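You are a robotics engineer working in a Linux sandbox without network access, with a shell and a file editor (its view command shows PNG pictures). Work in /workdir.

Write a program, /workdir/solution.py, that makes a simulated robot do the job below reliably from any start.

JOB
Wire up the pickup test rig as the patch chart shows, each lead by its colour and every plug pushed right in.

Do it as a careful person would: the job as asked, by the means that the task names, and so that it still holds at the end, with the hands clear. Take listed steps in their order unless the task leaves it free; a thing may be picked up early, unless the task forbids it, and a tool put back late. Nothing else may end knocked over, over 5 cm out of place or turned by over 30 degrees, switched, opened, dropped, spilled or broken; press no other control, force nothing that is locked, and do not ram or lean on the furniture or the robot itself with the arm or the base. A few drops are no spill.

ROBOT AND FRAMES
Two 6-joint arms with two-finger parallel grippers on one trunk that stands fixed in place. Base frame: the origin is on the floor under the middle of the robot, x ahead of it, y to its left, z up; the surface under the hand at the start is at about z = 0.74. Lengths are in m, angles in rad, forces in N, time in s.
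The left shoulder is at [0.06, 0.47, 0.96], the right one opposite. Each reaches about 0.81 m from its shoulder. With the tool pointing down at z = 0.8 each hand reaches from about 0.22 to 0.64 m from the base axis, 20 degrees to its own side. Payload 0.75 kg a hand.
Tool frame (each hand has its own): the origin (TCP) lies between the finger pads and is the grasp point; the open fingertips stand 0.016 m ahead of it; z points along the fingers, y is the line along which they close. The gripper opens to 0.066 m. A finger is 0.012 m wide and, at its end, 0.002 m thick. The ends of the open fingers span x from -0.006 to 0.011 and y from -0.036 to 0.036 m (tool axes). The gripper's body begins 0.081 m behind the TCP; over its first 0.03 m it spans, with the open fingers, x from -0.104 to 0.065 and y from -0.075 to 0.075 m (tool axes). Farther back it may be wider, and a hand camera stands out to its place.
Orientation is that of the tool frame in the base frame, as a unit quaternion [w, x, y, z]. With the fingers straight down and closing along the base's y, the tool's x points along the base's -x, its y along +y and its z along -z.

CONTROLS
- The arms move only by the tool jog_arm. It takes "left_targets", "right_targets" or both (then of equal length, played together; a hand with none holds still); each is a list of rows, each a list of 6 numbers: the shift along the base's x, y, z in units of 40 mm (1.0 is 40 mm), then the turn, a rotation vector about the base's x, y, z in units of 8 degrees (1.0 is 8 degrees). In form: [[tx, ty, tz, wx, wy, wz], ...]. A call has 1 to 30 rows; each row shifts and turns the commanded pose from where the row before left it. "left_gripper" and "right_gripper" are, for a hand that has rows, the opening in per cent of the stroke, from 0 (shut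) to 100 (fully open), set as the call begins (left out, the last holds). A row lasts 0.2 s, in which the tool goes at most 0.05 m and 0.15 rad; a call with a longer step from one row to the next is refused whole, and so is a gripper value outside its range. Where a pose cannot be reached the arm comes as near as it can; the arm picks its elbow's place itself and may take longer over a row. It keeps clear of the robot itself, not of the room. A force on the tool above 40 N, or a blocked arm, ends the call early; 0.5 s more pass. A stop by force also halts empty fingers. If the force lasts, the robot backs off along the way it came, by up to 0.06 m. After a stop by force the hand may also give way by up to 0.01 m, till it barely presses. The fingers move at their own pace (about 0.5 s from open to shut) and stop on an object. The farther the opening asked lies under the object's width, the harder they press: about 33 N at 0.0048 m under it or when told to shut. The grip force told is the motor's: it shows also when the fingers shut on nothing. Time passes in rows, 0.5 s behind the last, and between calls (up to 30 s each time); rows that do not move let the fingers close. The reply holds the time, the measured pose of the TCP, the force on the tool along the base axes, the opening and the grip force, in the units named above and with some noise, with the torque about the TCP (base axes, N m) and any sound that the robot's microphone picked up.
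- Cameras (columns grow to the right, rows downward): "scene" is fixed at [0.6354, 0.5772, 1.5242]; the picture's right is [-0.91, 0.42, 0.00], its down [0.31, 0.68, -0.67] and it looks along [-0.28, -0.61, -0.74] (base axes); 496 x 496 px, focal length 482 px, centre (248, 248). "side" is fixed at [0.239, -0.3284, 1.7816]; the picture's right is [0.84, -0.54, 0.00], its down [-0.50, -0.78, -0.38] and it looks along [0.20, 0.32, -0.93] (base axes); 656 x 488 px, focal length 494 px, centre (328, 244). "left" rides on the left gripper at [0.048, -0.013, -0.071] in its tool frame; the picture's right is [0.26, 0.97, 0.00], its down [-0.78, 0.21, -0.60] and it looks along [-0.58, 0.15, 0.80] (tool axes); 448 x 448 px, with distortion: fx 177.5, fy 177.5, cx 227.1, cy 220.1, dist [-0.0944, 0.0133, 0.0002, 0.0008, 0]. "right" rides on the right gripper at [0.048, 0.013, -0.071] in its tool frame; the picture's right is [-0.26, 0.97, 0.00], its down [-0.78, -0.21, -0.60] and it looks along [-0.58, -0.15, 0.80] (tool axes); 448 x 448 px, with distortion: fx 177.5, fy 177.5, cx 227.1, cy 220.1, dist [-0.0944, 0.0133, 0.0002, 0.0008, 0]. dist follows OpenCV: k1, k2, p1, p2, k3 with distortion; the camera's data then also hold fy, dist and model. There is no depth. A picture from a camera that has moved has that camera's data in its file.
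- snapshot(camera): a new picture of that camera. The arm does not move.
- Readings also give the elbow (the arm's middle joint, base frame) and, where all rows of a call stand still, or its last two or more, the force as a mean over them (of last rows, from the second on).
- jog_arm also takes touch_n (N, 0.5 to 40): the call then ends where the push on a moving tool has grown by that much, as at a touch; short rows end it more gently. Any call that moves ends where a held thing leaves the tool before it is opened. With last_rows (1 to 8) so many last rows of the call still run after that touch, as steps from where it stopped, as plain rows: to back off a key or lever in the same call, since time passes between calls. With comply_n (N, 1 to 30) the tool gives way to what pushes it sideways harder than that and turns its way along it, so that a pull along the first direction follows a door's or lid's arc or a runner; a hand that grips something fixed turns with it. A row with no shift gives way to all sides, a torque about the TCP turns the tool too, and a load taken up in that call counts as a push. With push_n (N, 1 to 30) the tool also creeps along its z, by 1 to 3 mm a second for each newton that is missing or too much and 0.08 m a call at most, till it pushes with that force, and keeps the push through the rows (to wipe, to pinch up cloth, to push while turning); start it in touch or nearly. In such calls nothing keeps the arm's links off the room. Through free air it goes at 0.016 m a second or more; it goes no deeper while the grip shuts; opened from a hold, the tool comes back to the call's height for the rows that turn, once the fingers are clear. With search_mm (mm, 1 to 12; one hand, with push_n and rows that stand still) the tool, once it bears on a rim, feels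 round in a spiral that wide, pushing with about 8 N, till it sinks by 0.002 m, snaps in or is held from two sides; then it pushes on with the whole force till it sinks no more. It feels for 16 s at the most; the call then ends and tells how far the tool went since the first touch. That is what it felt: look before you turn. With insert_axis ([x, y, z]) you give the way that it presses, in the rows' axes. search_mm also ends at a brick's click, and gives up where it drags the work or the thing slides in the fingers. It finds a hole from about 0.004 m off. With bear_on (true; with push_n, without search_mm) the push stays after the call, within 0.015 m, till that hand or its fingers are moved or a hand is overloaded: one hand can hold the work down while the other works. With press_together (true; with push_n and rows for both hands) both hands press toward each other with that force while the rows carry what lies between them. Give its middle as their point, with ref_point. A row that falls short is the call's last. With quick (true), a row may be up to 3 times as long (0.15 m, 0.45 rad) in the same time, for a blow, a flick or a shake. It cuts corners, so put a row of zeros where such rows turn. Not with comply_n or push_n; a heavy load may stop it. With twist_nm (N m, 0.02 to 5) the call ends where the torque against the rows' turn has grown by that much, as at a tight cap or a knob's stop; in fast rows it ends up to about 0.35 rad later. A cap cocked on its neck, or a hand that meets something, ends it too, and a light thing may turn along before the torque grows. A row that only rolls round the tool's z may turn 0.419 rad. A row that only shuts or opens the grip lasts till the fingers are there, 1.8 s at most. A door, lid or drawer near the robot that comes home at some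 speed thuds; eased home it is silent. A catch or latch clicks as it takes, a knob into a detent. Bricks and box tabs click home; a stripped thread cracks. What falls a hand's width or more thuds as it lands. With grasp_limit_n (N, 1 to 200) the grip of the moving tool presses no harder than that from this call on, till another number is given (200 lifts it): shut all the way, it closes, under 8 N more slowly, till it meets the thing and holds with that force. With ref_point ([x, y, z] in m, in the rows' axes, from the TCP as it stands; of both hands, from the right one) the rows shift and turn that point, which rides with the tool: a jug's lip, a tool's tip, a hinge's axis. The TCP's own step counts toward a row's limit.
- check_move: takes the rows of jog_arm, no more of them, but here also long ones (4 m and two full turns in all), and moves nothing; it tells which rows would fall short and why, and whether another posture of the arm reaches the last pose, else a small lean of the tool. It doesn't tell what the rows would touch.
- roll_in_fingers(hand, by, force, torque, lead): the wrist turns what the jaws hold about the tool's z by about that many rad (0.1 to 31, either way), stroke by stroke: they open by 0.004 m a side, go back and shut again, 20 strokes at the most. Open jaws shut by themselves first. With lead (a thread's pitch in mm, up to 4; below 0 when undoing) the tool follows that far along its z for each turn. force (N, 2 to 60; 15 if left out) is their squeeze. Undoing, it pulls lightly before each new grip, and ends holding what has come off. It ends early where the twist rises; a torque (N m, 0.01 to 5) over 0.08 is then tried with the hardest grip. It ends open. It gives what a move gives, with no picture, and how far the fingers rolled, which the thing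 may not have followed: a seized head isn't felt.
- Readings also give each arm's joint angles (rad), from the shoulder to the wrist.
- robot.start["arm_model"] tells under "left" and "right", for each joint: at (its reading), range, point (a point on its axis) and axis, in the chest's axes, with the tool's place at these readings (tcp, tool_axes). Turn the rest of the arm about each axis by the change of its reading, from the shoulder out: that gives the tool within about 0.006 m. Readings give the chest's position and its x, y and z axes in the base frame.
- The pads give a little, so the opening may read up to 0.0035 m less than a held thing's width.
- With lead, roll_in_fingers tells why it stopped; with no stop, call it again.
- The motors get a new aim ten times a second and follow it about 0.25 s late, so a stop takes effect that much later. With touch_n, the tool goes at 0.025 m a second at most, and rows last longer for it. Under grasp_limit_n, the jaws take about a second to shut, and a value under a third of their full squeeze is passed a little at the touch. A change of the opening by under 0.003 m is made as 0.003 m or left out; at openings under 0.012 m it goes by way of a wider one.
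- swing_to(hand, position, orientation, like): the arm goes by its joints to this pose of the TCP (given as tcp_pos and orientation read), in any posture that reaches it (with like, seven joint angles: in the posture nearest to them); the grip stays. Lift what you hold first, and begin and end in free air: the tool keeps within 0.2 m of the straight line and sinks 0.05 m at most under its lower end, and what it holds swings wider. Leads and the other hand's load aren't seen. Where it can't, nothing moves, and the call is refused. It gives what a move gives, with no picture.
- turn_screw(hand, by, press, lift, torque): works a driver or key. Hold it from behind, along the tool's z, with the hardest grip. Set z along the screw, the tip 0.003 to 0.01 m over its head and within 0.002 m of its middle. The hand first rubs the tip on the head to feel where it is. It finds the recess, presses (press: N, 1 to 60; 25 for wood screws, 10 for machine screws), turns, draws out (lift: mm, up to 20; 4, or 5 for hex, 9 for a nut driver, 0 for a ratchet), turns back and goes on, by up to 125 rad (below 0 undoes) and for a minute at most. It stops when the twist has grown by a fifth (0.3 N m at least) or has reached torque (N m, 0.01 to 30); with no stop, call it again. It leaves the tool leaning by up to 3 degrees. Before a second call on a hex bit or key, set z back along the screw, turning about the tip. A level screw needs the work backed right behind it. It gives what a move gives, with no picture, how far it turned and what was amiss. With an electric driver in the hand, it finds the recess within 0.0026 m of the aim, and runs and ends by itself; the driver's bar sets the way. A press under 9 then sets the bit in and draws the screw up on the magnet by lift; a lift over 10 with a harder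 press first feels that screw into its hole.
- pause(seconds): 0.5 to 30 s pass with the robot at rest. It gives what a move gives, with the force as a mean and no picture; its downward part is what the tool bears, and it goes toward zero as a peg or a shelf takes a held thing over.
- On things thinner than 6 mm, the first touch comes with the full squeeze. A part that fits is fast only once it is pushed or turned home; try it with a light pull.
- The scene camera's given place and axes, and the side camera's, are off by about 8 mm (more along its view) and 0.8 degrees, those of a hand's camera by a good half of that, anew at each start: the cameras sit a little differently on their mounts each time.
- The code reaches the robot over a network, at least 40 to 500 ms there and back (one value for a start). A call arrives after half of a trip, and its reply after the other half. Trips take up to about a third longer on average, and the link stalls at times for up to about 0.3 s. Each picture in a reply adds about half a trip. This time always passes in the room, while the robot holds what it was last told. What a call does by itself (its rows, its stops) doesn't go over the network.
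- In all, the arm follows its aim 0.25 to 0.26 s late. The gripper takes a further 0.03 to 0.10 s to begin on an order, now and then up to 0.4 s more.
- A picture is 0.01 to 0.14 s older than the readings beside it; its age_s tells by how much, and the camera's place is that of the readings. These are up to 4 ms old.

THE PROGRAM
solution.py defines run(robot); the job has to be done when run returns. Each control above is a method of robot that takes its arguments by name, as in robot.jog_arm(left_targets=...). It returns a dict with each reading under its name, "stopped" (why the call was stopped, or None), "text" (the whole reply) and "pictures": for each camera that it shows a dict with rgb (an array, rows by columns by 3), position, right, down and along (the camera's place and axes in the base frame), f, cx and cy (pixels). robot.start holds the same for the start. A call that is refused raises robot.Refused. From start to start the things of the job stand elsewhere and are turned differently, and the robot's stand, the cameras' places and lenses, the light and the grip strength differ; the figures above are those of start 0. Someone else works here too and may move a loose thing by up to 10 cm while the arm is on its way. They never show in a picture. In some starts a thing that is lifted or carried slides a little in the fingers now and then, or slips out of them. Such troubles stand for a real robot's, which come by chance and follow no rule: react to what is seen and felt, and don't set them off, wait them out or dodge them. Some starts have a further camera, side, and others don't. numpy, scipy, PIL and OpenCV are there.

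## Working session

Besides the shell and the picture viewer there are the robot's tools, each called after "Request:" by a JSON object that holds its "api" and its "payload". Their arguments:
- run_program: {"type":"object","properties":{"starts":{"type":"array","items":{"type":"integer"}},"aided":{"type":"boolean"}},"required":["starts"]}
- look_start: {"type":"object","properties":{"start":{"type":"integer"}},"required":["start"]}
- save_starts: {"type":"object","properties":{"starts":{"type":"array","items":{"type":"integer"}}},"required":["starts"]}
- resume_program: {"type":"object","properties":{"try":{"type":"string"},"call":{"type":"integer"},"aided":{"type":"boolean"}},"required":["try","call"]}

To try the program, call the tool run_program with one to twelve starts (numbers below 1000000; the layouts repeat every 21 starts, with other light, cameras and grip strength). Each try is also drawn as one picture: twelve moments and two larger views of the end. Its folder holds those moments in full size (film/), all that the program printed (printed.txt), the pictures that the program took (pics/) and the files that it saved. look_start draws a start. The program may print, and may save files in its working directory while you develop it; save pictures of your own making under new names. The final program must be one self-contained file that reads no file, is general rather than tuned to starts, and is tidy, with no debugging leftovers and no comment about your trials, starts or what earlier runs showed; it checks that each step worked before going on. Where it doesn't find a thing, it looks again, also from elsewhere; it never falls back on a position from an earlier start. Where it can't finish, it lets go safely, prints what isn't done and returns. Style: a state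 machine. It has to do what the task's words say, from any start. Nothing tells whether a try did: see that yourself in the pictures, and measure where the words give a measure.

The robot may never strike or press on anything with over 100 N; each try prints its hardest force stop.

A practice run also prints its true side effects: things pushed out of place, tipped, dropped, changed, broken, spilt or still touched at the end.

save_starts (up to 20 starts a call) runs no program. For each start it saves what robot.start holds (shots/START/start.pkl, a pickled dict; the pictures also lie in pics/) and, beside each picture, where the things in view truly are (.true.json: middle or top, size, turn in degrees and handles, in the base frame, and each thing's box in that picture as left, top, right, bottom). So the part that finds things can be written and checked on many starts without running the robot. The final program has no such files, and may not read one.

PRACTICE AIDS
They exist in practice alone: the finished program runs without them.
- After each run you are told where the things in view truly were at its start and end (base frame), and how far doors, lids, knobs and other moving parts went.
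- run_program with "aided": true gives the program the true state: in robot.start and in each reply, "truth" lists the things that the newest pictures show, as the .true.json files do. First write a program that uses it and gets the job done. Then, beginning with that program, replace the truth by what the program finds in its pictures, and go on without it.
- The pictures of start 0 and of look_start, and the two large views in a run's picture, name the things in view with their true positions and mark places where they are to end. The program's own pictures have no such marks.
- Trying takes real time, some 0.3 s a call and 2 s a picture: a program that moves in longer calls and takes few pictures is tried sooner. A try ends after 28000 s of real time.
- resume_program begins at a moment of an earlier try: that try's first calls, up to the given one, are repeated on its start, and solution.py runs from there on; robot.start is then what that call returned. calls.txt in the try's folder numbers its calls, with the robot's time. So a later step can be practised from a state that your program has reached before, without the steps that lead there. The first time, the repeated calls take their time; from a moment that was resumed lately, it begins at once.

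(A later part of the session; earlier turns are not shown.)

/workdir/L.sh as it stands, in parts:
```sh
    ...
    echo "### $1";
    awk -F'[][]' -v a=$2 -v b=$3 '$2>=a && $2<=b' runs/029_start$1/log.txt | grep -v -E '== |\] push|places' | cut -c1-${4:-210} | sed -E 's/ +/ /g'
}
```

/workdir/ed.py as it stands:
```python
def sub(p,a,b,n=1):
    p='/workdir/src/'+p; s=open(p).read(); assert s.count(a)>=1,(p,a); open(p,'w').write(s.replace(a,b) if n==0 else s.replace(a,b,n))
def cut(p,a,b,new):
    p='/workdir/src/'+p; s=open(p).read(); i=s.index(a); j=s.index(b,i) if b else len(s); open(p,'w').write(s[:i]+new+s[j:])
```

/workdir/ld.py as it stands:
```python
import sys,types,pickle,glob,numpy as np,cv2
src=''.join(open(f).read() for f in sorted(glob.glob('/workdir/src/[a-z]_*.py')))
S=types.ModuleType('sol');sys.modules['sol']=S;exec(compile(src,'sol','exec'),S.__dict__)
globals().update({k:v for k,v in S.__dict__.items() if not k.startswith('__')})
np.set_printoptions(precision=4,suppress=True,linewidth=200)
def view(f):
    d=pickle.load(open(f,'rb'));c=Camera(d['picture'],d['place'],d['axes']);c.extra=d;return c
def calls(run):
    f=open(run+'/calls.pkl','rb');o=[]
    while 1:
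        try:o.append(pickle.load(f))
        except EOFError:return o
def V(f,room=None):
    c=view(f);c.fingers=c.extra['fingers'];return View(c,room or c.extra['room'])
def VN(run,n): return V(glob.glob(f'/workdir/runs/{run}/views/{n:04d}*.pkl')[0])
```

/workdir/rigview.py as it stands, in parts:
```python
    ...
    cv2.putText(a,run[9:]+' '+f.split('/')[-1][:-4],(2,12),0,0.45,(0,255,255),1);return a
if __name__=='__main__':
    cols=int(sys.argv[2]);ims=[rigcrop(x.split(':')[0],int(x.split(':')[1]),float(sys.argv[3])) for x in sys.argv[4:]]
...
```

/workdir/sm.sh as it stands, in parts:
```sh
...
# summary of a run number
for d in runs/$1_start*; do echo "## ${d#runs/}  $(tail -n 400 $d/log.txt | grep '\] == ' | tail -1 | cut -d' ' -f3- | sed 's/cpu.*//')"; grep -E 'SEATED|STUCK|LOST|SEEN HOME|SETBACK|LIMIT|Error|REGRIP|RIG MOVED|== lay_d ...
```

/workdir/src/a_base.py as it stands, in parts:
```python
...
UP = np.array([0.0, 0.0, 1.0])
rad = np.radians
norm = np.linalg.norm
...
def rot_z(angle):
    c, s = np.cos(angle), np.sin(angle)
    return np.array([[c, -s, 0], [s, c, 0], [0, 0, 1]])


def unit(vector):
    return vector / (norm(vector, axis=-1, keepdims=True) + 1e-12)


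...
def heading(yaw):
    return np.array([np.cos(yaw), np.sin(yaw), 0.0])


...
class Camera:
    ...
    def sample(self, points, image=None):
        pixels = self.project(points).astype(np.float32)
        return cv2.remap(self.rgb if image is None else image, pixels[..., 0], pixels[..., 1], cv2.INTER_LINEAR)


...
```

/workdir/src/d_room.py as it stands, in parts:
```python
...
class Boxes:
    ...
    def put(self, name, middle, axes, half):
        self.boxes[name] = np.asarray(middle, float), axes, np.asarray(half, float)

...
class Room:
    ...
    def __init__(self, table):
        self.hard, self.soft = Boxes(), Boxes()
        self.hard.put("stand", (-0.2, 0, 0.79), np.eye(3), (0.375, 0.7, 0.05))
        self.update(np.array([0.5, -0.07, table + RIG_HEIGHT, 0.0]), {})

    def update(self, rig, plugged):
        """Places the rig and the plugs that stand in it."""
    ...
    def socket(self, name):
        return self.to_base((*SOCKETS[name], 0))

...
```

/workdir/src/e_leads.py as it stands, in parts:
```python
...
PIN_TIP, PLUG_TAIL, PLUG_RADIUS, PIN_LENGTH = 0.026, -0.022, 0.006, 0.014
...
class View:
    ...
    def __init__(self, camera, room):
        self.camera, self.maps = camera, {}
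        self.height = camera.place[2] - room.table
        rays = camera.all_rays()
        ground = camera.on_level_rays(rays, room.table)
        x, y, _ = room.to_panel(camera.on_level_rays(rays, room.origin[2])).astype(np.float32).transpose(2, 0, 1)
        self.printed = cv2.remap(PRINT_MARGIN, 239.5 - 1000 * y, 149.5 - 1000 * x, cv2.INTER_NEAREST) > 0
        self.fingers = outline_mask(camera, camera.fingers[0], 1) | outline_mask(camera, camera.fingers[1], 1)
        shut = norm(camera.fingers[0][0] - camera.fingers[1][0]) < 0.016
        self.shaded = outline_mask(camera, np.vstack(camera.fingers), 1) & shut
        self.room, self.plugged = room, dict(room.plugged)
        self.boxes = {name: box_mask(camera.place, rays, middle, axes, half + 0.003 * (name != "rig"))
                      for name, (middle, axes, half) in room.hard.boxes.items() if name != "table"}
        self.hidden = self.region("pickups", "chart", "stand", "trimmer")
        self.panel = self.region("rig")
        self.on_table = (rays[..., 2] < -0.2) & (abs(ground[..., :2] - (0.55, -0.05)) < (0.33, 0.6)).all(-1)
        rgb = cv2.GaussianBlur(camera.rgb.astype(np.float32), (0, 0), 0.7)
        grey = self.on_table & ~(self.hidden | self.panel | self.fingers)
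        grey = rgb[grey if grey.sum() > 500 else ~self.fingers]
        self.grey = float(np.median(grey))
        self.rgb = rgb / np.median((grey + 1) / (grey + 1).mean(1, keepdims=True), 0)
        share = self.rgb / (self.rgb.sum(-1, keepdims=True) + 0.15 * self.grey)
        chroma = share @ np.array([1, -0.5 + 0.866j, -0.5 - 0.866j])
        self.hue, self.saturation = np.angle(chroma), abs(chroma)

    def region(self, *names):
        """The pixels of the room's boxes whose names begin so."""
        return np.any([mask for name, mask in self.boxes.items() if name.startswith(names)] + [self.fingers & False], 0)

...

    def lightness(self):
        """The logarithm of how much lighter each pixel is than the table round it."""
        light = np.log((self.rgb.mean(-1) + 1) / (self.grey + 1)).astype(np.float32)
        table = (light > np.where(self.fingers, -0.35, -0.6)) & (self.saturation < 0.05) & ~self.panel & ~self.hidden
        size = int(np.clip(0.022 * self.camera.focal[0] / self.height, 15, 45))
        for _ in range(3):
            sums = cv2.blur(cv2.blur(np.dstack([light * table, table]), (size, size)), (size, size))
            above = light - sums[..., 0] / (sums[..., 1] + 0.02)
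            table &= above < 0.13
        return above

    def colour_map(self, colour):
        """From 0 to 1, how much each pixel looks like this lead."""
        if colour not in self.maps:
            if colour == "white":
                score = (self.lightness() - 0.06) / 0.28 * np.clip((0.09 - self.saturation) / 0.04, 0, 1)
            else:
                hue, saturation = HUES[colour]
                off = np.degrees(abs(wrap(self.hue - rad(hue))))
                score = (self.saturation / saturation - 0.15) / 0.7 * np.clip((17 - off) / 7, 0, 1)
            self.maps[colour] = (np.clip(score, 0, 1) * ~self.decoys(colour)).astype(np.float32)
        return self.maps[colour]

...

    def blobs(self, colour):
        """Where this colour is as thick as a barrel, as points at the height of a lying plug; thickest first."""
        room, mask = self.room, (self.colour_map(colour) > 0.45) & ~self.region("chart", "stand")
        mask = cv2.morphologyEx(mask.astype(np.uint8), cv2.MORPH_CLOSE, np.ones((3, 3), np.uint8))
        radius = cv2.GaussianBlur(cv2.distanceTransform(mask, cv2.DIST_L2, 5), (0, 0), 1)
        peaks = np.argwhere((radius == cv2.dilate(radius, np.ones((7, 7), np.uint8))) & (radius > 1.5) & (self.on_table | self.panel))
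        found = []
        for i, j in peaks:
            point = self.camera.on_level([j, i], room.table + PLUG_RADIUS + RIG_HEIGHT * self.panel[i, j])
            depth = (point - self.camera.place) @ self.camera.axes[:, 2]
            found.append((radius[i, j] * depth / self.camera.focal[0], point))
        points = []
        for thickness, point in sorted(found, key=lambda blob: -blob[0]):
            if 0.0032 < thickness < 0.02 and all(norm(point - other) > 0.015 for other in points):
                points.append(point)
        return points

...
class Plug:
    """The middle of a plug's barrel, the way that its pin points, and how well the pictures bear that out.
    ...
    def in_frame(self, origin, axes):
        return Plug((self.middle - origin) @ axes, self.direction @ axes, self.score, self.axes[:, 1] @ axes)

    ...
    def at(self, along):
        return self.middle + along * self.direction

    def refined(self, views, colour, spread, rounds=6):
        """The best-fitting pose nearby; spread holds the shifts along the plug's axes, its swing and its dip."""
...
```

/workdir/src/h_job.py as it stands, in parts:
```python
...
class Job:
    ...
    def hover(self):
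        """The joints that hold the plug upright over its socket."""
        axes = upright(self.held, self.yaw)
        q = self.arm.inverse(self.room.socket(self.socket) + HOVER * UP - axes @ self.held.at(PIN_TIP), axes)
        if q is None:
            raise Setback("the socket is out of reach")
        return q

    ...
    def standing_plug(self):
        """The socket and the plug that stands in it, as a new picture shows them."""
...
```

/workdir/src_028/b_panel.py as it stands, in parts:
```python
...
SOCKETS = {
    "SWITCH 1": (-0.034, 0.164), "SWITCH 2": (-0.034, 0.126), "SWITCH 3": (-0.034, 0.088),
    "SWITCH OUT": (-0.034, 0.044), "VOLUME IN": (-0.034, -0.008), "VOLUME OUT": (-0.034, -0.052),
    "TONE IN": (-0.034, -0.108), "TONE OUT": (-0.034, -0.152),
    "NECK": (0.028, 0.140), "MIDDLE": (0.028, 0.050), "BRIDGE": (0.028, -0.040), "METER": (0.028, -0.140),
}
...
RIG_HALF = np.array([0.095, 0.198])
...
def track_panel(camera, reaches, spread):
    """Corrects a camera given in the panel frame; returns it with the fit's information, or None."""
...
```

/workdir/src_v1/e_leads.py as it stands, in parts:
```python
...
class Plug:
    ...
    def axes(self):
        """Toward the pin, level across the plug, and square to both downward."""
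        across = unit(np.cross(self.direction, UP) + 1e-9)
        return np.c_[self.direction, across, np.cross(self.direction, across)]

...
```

View /tmp/m.png

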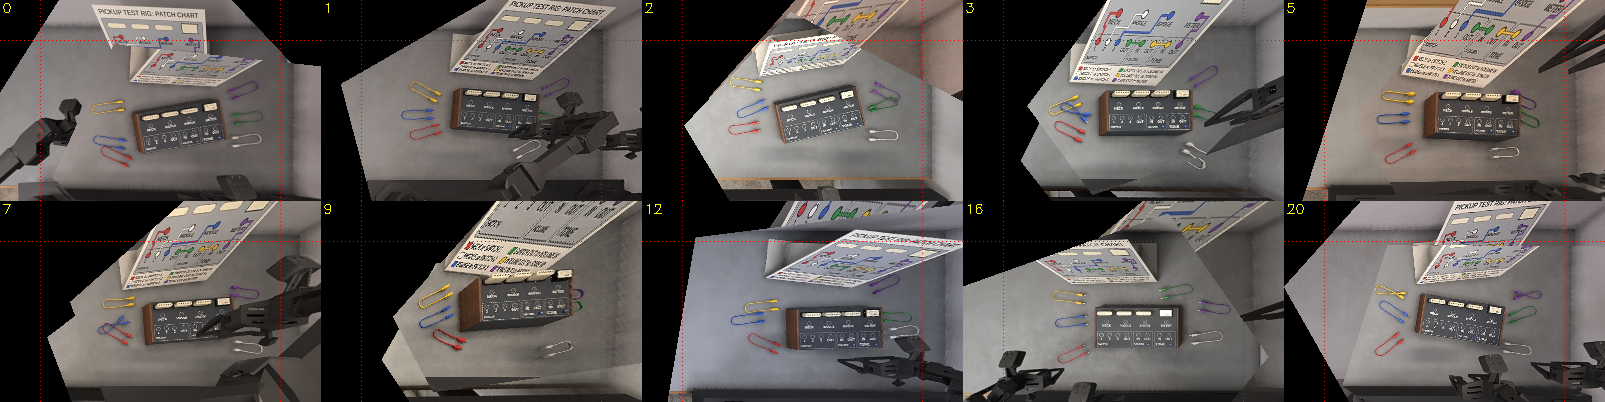

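```bash
cd /workdir; cat > /tmp/t.py <<'EOF'
from ld import *
import re
def locate(v,socket):
    room=v.room;cam=v.camera;ex=cam.in_frame(room.origin,room.axes)
    f=track_panel(ex,(),(0.0015,0.006)) or track_panel(ex,(8,4),(0.003,0.006))
    return cam.place+cam.axes@f[0].axes.T@(np.r_[SOCKETS[socket],0]-f[0].place) if f else room.socket(socket)
def gap(v,hole):
    toward=unit((v.camera.place-hole)*(1,1,0));z=np.arange(-0.001,0.0161,0.00025)
    rim=np.array([hole+PLUG_RADIUS*rot_z(a)@toward for a in (-0.5,-0.25,0,0.25,0.5)])
    prof=v.camera.sample(rim[:,None]+z[:,None]*UP,v.rgb)
    dark=np.median(v.rgb[v.panel&~v.fingers],0)
    barrel=np.median(prof[:,z>0.009],1)
    like=np.median(np.einsum('ijk,ik->ij',prof-dark,barrel-dark)/((barrel-dark)**2).sum(1)[:,None],0)
    low=z[(like<0.5)&(z<0.009)]
    return (low.max() if len(low) else -0.001),norm(barrel.mean(0)-dark)
if __name__=='__main__':
  for run in sorted(glob.glob('runs/029_*')):
    log=open(run+'/log.txt').read();out=[]
    for f in sorted(glob.glob(run+'/views/*standing.pkl')):
        n=int(f.split('/')[-1][:4]);i=log.index(f'[{n}] standing')
        m=re.findall(r'== (release|regrip) (\S+) (.*) (left|right) t',log[:i])[-1];s=re.match(r'\S+ standing (\S+) depth (\S+)',log[i:])
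        if m[0]=='regrip':continue
        ok=re.findall(r'SEATED|STUCK',log[:i])[-1]
        v=V(f);g,c=gap(v,locate(v,m[2]))
        out.append(f"{'!'*(ok=='STUCK')}{m[1][0]}{g*1000:.1f}"+(f"/{14-float(s[2]):.1f}" if m[1]!='white' else ''))
    print(run[9:],*out)
EOF
cp /tmp/t.py gp.py; python gp.py
cat > /tmp/t.py <<'EOF'
from gp import *
for run in sorted(glob.glob('runs/029_*')):
    log=open(run+'/log.txt').read();out=[]
    for f in sorted(glob.glob(run+'/views/*hover.pkl')):
        n=int(f.split('/')[-1][:4]);i=log.index(f'[{n}] hole')
        m=re.findall(r'== aim (\S+) (.*) (left|right) t',log[:i])[-1];v=V(f)
        first=m[0] not in v.plugged.values()
        if not first: continue
        hole=locate(v,m[1]);side=unit(np.cross(UP,hole-v.camera.place));u=np.arange(-0.05,0.0501,0.001)
        pts=hole+u[:,None]*side+np.array([0.002,0.005])[:,None,None]*UP
        pr=v.camera.sample(pts,v.colour_map(m[0])).min(0);on=u[pr>0.5]
        off=on[np.argmin(abs(on))]*1000 if len(on) else np.nan
        g=re.findall(r'guesses (.*)',log[:i])[-1];P=[(np.array(x[0].split(),float),float(x[1])) for x in re.findall(r'<\[(.*?)\] yaw (\S+)',g)]
        p=re.findall(r'\] plan .*?<\[(.*?)\] yaw (\S+)',log[:i])[-1];pm=np.array(p[0].split(),float)
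        oth=[q for q,_ in P if norm(q-pm)>15];us=(oth[0]-pm)@np.cross(-UP,heading(rad(float(p[1])))) if oth else np.nan
        out.append(f"{m[1].replace('SWITCH ','S')[:3]}(yaw{re.findall(r'way \S+ yaw (\S+)',log[:i])[-1]}) U{us:+.0f} off{off:+.0f};")
    print(run[9:],*out)
EOF
python /tmp/t.py
```

```text
start0 r0.5/-0.6 r0.5/0.1 w7.2 !w7.2 w2.0 b0.8/-0.3 !b5.0/3.1 b1.0/-0.8 p3.3/-1.3 p2.5/0.6 g-0.5/0.1 !g2.3/3.8 g0.0/0.0
start1 !r2.5/1.6 r3.0/1.2 !r5.8/4.8 r0.5/0.3 !w5.8 w4.5 !w3.0 w3.0 b0.8/0.1
start11 r1.3/-0.4 r0.5/0.7 !w6.8 w4.5 !w6.5 w5.8 b0.5/0.8 b1.7/-0.5 !p4.8/2.7 p3.8/-0.8 p1.3/0.2 !g4.2/5.6 !g0.8/1.5 g0.8/0.0
start13 r1.3/-0.2 r0.8/0.5 w8.8 w3.5 b0.5/0.1 b1.5/-0.7 !p5.5/3.0 p2.5/-1.0 p0.8/-0.2 !g1.7/4.3 g0.2/0.0
start2 r0.0/-0.6 r-0.2/-0.3 !w8.2 w8.5 w2.5 b0.2/0.0 !b3.0/1.7 b1.7/-0.3 p4.2/-0.4 p3.3/-0.4 g0.0/0.2 !g6.0/5.9 g-0.5/0.0
start4 !r4.5/3.5 r1.7/-0.5 r0.5/0.2 w3.0 w3.3 b0.5/-0.1 b1.7/-0.6 p4.2/-0.7 p0.2/-0.3 g0.2/-0.3 !g6.2/5.7 g0.5/0.2
start5 r1.3/0.2 r0.5/0.0 w5.0 !w-1.0 !w5.5 w2.8 !b3.3/5.0 b7.2/0.4 !b3.5/3.4 b1.7/-0.6 !p5.5/4.1
start8 r1.7/0.2 r0.2/0.2 w4.5 w4.8 b0.0/0.3 !b3.0/4.8 b1.0/-0.6 p5.0/-0.5 p0.2/0.2 !g4.2/4.7 !g4.0/4.1 !g4.2/4.6 !g4.2/4.6
start0 NEC(yaw0) U-40 off+nan; S2(yaw83) U-40 off+nan; S3(yaw0) U+39 off+30; MET(yaw-15) U+116 off+nan; VOL(yaw-7) U+40 off+9;
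start1 NEC(yaw0) U-40 off+5; S2(yaw82) U-40 off+nan; S3(yaw7) U-39 off+49; MET(yaw60) U+40 off+nan;
start11 NEC(yaw0) U-40 off+7; MID(yaw15) U+40 off+nan; S3(yaw15) U-40 off-9; MET(yaw-8) U+40 off+0; SOU(yaw15) U-40 off-25;
start13 NEC(yaw7) U-40 off+nan; S2(yaw82) U-40 off+nan; S3(yaw15) U+40 off+nan; MET(yaw-7) U+nan off+nan; SOU(yaw15) U+40 off+18;
start2 NEC(yaw0) U-40 off-23; S2(yaw75) U-40 off+nan; S3(yaw-7) U+40 off+25; MET(yaw-22) U+40 off+nan; SOU(yaw68) U+19 off+41;
start4 NEC(yaw0) U-40 off+nan; MID(yaw15) U+41 off+nan; S3(yaw15) U+40 off+nan; MET(yaw0) U+40 off+24; SOU(yaw15) U+40 off+24;
start5 NEC(yaw0) U-40 off+14; MID(yaw0) U+40 off+16; S3(yaw0) U-40 off-9; MET(yaw-7) U+40 off+nan;
start8 NEC(yaw7) U-40 off+nan; S2(yaw45) U-40 off+nan; S3(yaw22) U-40 off+23; MET(yaw0) U+40 off-33; SOU(yaw22) U-40 off-16;
```

```bash
cd /workdir; cat > /tmp/t.py <<'EOF'
from gp import *
ims=[]
for run in sorted(glob.glob('runs/029_*')):
    log=open(run+'/log.txt').read()
    for f in sorted(glob.glob(run+'/views/*white_standing.pkl')):
        n=int(f.split('/')[-1][:4]);i=log.index(f'[{n}] standing')
        m=re.findall(r'== (release|regrip) (\S+) (.*) (left|right) t',log[:i])[-1]
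        if m[0]=='regrip':continue
        ok=re.findall(r'SEATED|STUCK',log[:i])[-1]
        v=V(f);hole=locate(v,m[2]);side=unit(np.cross(UP,hole-v.camera.place))
        u=np.arange(0.016,-0.016,-0.00025);z=np.arange(0.042,-0.012,-0.00025)
        a=np.ascontiguousarray(v.camera.sample(hole+u[None,:,None]*side+z[:,None,None]*UP)[...,::-1])
        cv2.putText(a,run[14:]+' '+ok[:5],(2,12),0,0.45,(0,0,255),1);ims.append(a)
ims+=[ims[0]*0]*(-len(ims)%11)
cv2.imwrite('/tmp/m.png',np.vstack([np.hstack(ims[i:i+11]) for i in range(0,len(ims),11)]))
EOF
python /tmp/t.py
```

```text
(no output)
```

View /tmp/m.png

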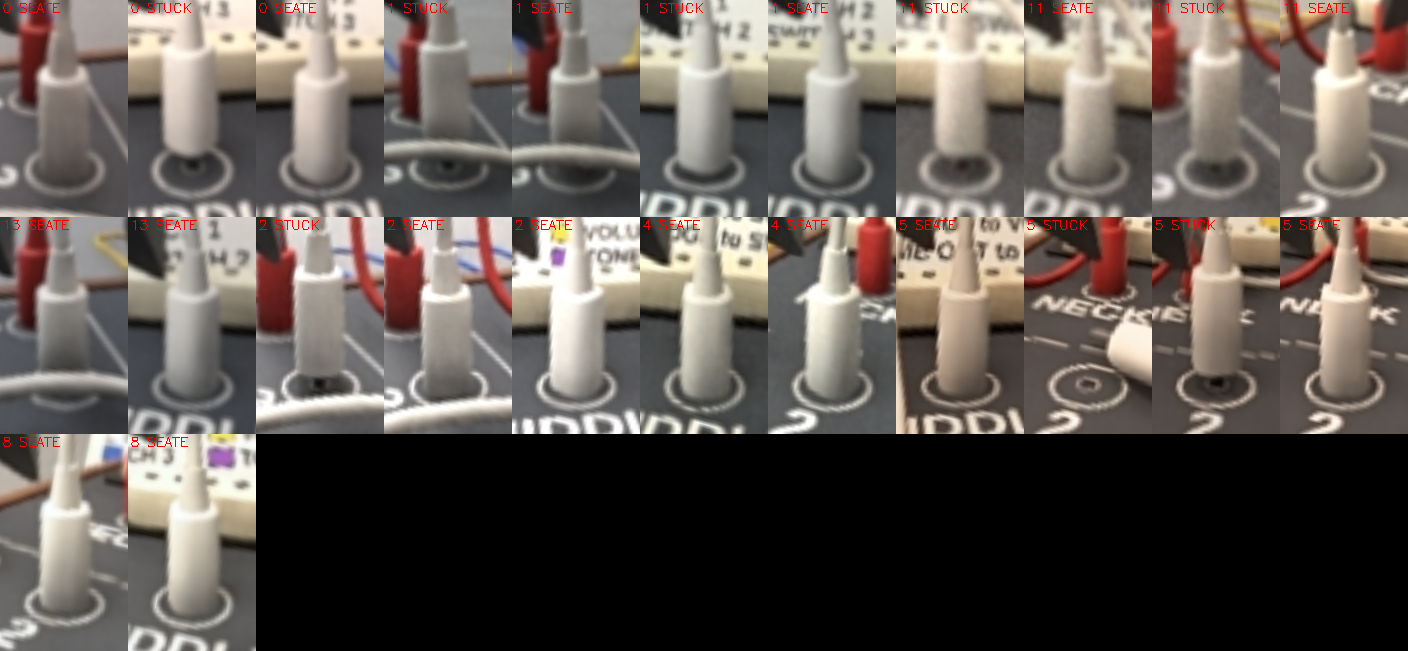

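```bash
cd /workdir; cat > /tmp/e4.py <<'EOF'
from ed import *
cut('e_leads.py','    def lightness(self):','    def colour_map','''    def lightness(self):
        """The logarithm of how much lighter each pixel is than the table round it; on the dark rig, half of that."""
        light = np.log((self.rgb.mean(-1) + 1) / (self.grey + 1)).astype(np.float32)
        size = int(np.clip(0.022 * self.camera.focal[0] / self.height, 15, 45))

        def above(ground, contrast):
            for _ in range(3):
                sums = cv2.blur(cv2.blur(np.dstack([light * ground, ground]), (size, size)), (size, size))
                excess = (light - sums[..., 0] / (sums[..., 1] + 0.02)) / contrast
                ground = ground & (excess < 0.13)
            return excess

        table = (light > np.where(self.fingers, -0.35, -0.6)) & (self.saturation < 0.05) & ~self.panel & ~self.hidden
        return np.where(self.inner_panel, above(self.inner_panel & ~self.printed, 2), above(table, 1))

''')
sub('e_leads.py','''        self.panel = self.region("rig")
''','''        self.panel = self.region("rig")
        self.inner_panel = self.panel & (abs(x) < RIG_HALF[0] - 0.003) & (abs(y) < RIG_HALF[1] - 0.012) & ~self.hidden & ~self.fingers
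''')
sub('e_leads.py','''    def blobs(self, colour):''','''    def standing_plug(self, socket, hole):
        """The plug that stands in a socket, where it seems to be."""
        colour = self.plugged.pop(socket)
        self.shaded |= ~self.inner_panel
        guess = Plug(hole + (PIN_TIP - 0.011) * UP, -UP, across=np.cross(UP, hole - self.camera.place))
        return guess.refined([self], colour, (0.003, 0.0007, 0, 0.03, 0))

    def blobs(self, colour):''')
sub('d_room.py','''        self.update(np.array([0.5''','''        for side in (-1, 1):
            self.hard.put(f"wall {side}", (0.6, 0.71 * side, 1), np.eye(3), (0.42, 0.1, 0.5))
        self.update(np.array([0.5''')
EOF
python /tmp/e4.py; cat > /tmp/t.py <<'EOF'
from gp import *
for run in sorted(glob.glob('runs/029_*')):
    log=open(run+'/log.txt').read();out=[]
    for f in sorted(glob.glob(run+'/views/*white_standing.pkl')):
        n=int(f.split('/')[-1][:4]);i=log.index(f'[{n}] standing')
        m=re.findall(r'== (release|regrip) (\S+) (.*) (left|right) t',log[:i])[-1]
        ok=re.findall(r'SEATED|STUCK',log[:i])[-1]
        v=V(f);hole=locate(v,m[2]);p=v.standing_plug(m[2],hole)
        out.append(f"{'!'*(ok=='STUCK')}{m[2][0]}({p.score:.2f} {(hole-p.at(PIN_TIP))[2]*1000:.1f})")
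    print(run[9:],*out)
EOF
python /tmp/t.py
```

```text
start0 S(0.25 9.9) !M(0.08 7.8) !M(0.03 10.1) M(0.21 13.8)
start1 !S(0.27 15.5) !S(0.37 15.4) S(0.28 17.8) !M(0.30 27.6) !M(0.36 31.6) M(0.44 30.8)
start11 !M(0.07 10.2) !M(0.17 6.8) M(0.15 8.4) !S(0.62 11.4) !S(0.58 10.9) S(0.78 10.7)
start13 S(0.50 17.0) M(0.36 28.8)
start2 !S(0.33 1.4) !S(0.37 5.7) S(0.47 2.7) M(0.36 29.2)
start4 M(0.19 10.2) S(0.82 12.2)
start5 M(0.26 28.2) !S(0.18 4.4) !S(0.19 21.0) !S(0.61 20.6) !S(0.63 20.5) S(0.75 20.4)
start8 S(0.83 9.3) M(0.14 8.4)
```

```bash
cd /workdir && wc -l src/*.py && cat e.py mk.sh sm.sh L.sh last.sh ed.py && cat src/a_base.py
```

```text
   137 src/a_base.py
   152 src/b_panel.py
   388 src/c_arm.py
   131 src/d_room.py
    70 src/dev.py
   271 src/e_leads.py
    52 src/f_chart.py
   275 src/g_plans.py
   516 src/h_job.py
  1992 total
LIMIT=1700
def run(robot): begin(robot)
#!/bin/bash
cd /workdir; cat src/[a-z]_*.py src/dev.py $1 > solution.py
#!/bin/bash
# summary of a run number
for d in runs/$1_start*; do echo "## ${d#runs/}  $(tail -n 400 $d/log.txt | grep '\] == ' | tail -1 | cut -d' ' -f3- | sed 's/cpu.*//')"; grep -E 'SEATED|STUCK|LOST|SEEN HOME|SETBACK|LIMIT|Error|REGRIP|RIG MOVED|== lay_down|PINERR' $d/log.txt | sed -E 's/PINERR (.)[a-z]* \[ *([-0-9.]+) +([-0-9.]+) .*pecks/pin\1(\2,\3)x/; s/SEATED (.*) attempt/OK:\1#/; s/SETBACK [a-z]+ /!/; s/== lay_down.*/lay/; s/stopped in row.*force on the tool passed.*/FORCE/' | sed -E "s|STUCK (.*) attempt|stuck:\\1#|; s|^\\[([0-9]+)\\] |\\1:|; s|the plug is not where it was|notthere|; s|found no way to take the plug|noway|; s|the pin did not find the socket|nohole|; s|did not find the plug|notfound|; s|the plug lies badly in the fingers|badgrip|; s|the fingers missed the plug|missed|; s|the plug slipped out of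 the fingers|slipped|; s|stopped in row.*held thing.*|LEFT|; s|SWITCH |S|; s|VOLUME |V|; s|TONE |T|; s|x ([0-9])|x\\1|; s|# |#|" | cut -c1-50 | tr '\n' ' '; echo; done
L () 
{ 
    echo "### $1";
    awk -F'[][]' -v a=$2 -v b=$3 '$2>=a && $2<=b' runs/029_start$1/log.txt | grep -v -E '== |\] push|places' | cut -c1-${4:-210} | sed -E 's/ +/ /g'
}
#!/bin/bash
cd /workdir; for d in $(ls -d runs/* | tail -${1:-1}); do echo $d; grep -v -E '== |camrot' $d/log.txt | cut -c1-200 | sed -E 's/ +/ /g'; done; date
def sub(p,a,b,n=1):
    p='/workdir/src/'+p; s=open(p).read(); assert s.count(a)>=1,(p,a); open(p,'w').write(s.replace(a,b) if n==0 else s.replace(a,b,n))
def cut(p,a,b,new):
    p='/workdir/src/'+p; s=open(p).read(); i=s.index(a); j=s.index(b,i) if b else len(s); open(p,'w').write(s[:i]+new+s[j:])
"""Wires up the pickup test rig as its patch chart shows."""
from collections import Counter
from copy import deepcopy
from functools import lru_cache
from itertools import islice, product

import cv2
import numpy as np
from scipy.ndimage import map_coordinates
from scipy.optimize import least_squares
from scipy.spatial.transform import Rotation

# ---------------------------------------------------------------- geometry

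UP = np.array([0.0, 0.0, 1.0])
rad = np.radians
norm = np.linalg.norm


def rot(vector):
    return cv2.Rodrigues(np.asarray(vector, float))[0]


def rotvec(matrix):
    return Rotation.from_matrix(matrix).as_rotvec()


def rot_y(angle):
    c, s = np.cos(angle), np.sin(angle)
    return np.array([[c, 0, s], [0, 1, 0], [-s, 0, c]])


def rot_z(angle):
    c, s = np.cos(angle), np.sin(angle)
    return np.array([[c, -s, 0], [s, c, 0], [0, 0, 1]])


def unit(vector):
    return vector / (norm(vector, axis=-1, keepdims=True) + 1e-12)


def wrap(angle):
    return (angle + np.pi) % (2 * np.pi) - np.pi


def heading(yaw):
    return np.array([np.cos(yaw), np.sin(yaw), 0.0])


def leaning(yaw, tilt):
    """Tool axes with the fingers tilted from straight down toward yaw, the camera underneath."""
    return rot_z(yaw) @ rot_y(-tilt) @ np.diag([-1.0, 1.0, -1.0])


def plane_grid(x0, x1, y0, y1, z, step):
    """Points of a level plane, laid out as seen from above with x up and y to the left."""
    xs, ys = np.arange(x1, x0 - step / 2, -step), np.arange(y1, y0 - step / 2, -step)
    return np.stack(np.broadcast_arrays(xs[:, None], ys[None, :], z), -1)


class Camera:
    """A picture with its lens and its place."""

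    lenses = {}

    def __init__(self, picture, place=None, axes=None):
        self.picture, self.rgb = picture, picture["rgb"]
        self.place = np.array(picture["position"], float) if place is None else place
        if axes is None:
            u, _, v = np.linalg.svd(np.array([picture["right"], picture["down"], picture["along"]], float).T)
            axes = u @ v
        self.axes = axes
        self.focal = np.array([picture["f"], picture.get("fy", picture["f"])])
        self.centre = np.array([picture["cx"], picture["cy"]]) - 0.5
        self.dist = np.array(picture.get("dist", np.zeros(5)), float)
        self.size = np.array(self.rgb.shape[1::-1])

    def moved(self, change):
        return Camera(self.picture, self.place + change[:3], rot(change[3:]) @ self.axes)

    def in_frame(self, origin, axes):
        return Camera(self.picture, (self.place - origin) @ axes, axes.T @ self.axes)

    def distort(self, x, y):
        k1, k2, p1, p2, k3 = self.dist
        r = x * x + y * y
        gain = 1 + r * (k1 + r * (k2 + r * k3))
        return x * gain + 2 * p1 * x * y + p2 * (r + 2 * x * x), y * gain + p1 * (r + 2 * y * y) + 2 * p2 * x * y

    def project(self, points):
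        local = (np.asarray(points) - self.place) @ self.axes
        depth = np.maximum(local[..., 2], 1e-4)
        x, y = self.distort(np.clip(local[..., 0] / depth, -4, 4), np.clip(local[..., 1] / depth, -4, 4))
        return np.stack([x, y], -1) * self.focal + self.centre

    def undistort(self, pixels):
        goal = (np.asarray(pixels, float) - self.centre) / self.focal
        x, y = goal[..., 0], goal[..., 1]
        for _ in range(20):
            a, b = self.distort(x, y)
            x, y = x + goal[..., 0] - a, y + goal[..., 1] - b
        return np.stack([x, y, np.ones_like(x)], -1)

    def all_rays(self):
        lens = (*self.focal, *self.centre, *self.dist, *self.size)
        if lens not in self.lenses:
            self.lenses[lens] = unit(self.undistort(np.stack(np.meshgrid(*map(np.arange, self.size)), -1)))
        return self.lenses[lens] @ self.axes.T

    def on_level_rays(self, rays, z):
        return self.place + rays * ((z - self.place[2]) / np.minimum(rays[..., 2], -1e-3))[..., None]

    def on_level(self, pixels, z):
        return self.on_level_rays(unit(self.undistort(pixels)) @ self.axes.T, z)

    def sees(self, points, border=3):
        pixels = self.project(points)
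        ahead = (np.asarray(points) - self.place) @ self.axes[:, 2] > 0.015
        return ahead & ((pixels > border) & (pixels < self.size - border - 1)).all(-1)

    def sample(self, points, image=None):
        pixels = self.project(points).astype(np.float32)
        return cv2.remap(self.rgb if image is None else image, pixels[..., 0], pixels[..., 1], cv2.INTER_LINEAR)


def robust_fit(residuals, start, prior, spread, scales):
    """Gauss-Newton with outlier weights; returns the parameters, their residuals and information."""
    x, stiffness = np.array(start, float), np.diag(1 / np.asarray(spread, float) ** 2)
    for scale in scales:
        r = residuals(x)
        jacobian = np.stack([(residuals(x + e) - r) / 1e-5 for e in np.eye(len(x)) * 1e-5], -1)
        weights = 1 / (scale * (1 + (r / scale) ** 2)) ** 2
        information = jacobian.T @ (jacobian * weights[:, None]) + stiffness
        x -= np.linalg.solve(information, jacobian.T @ (weights * r) + stiffness @ (x - prior))
    return x, residuals(x), information
```

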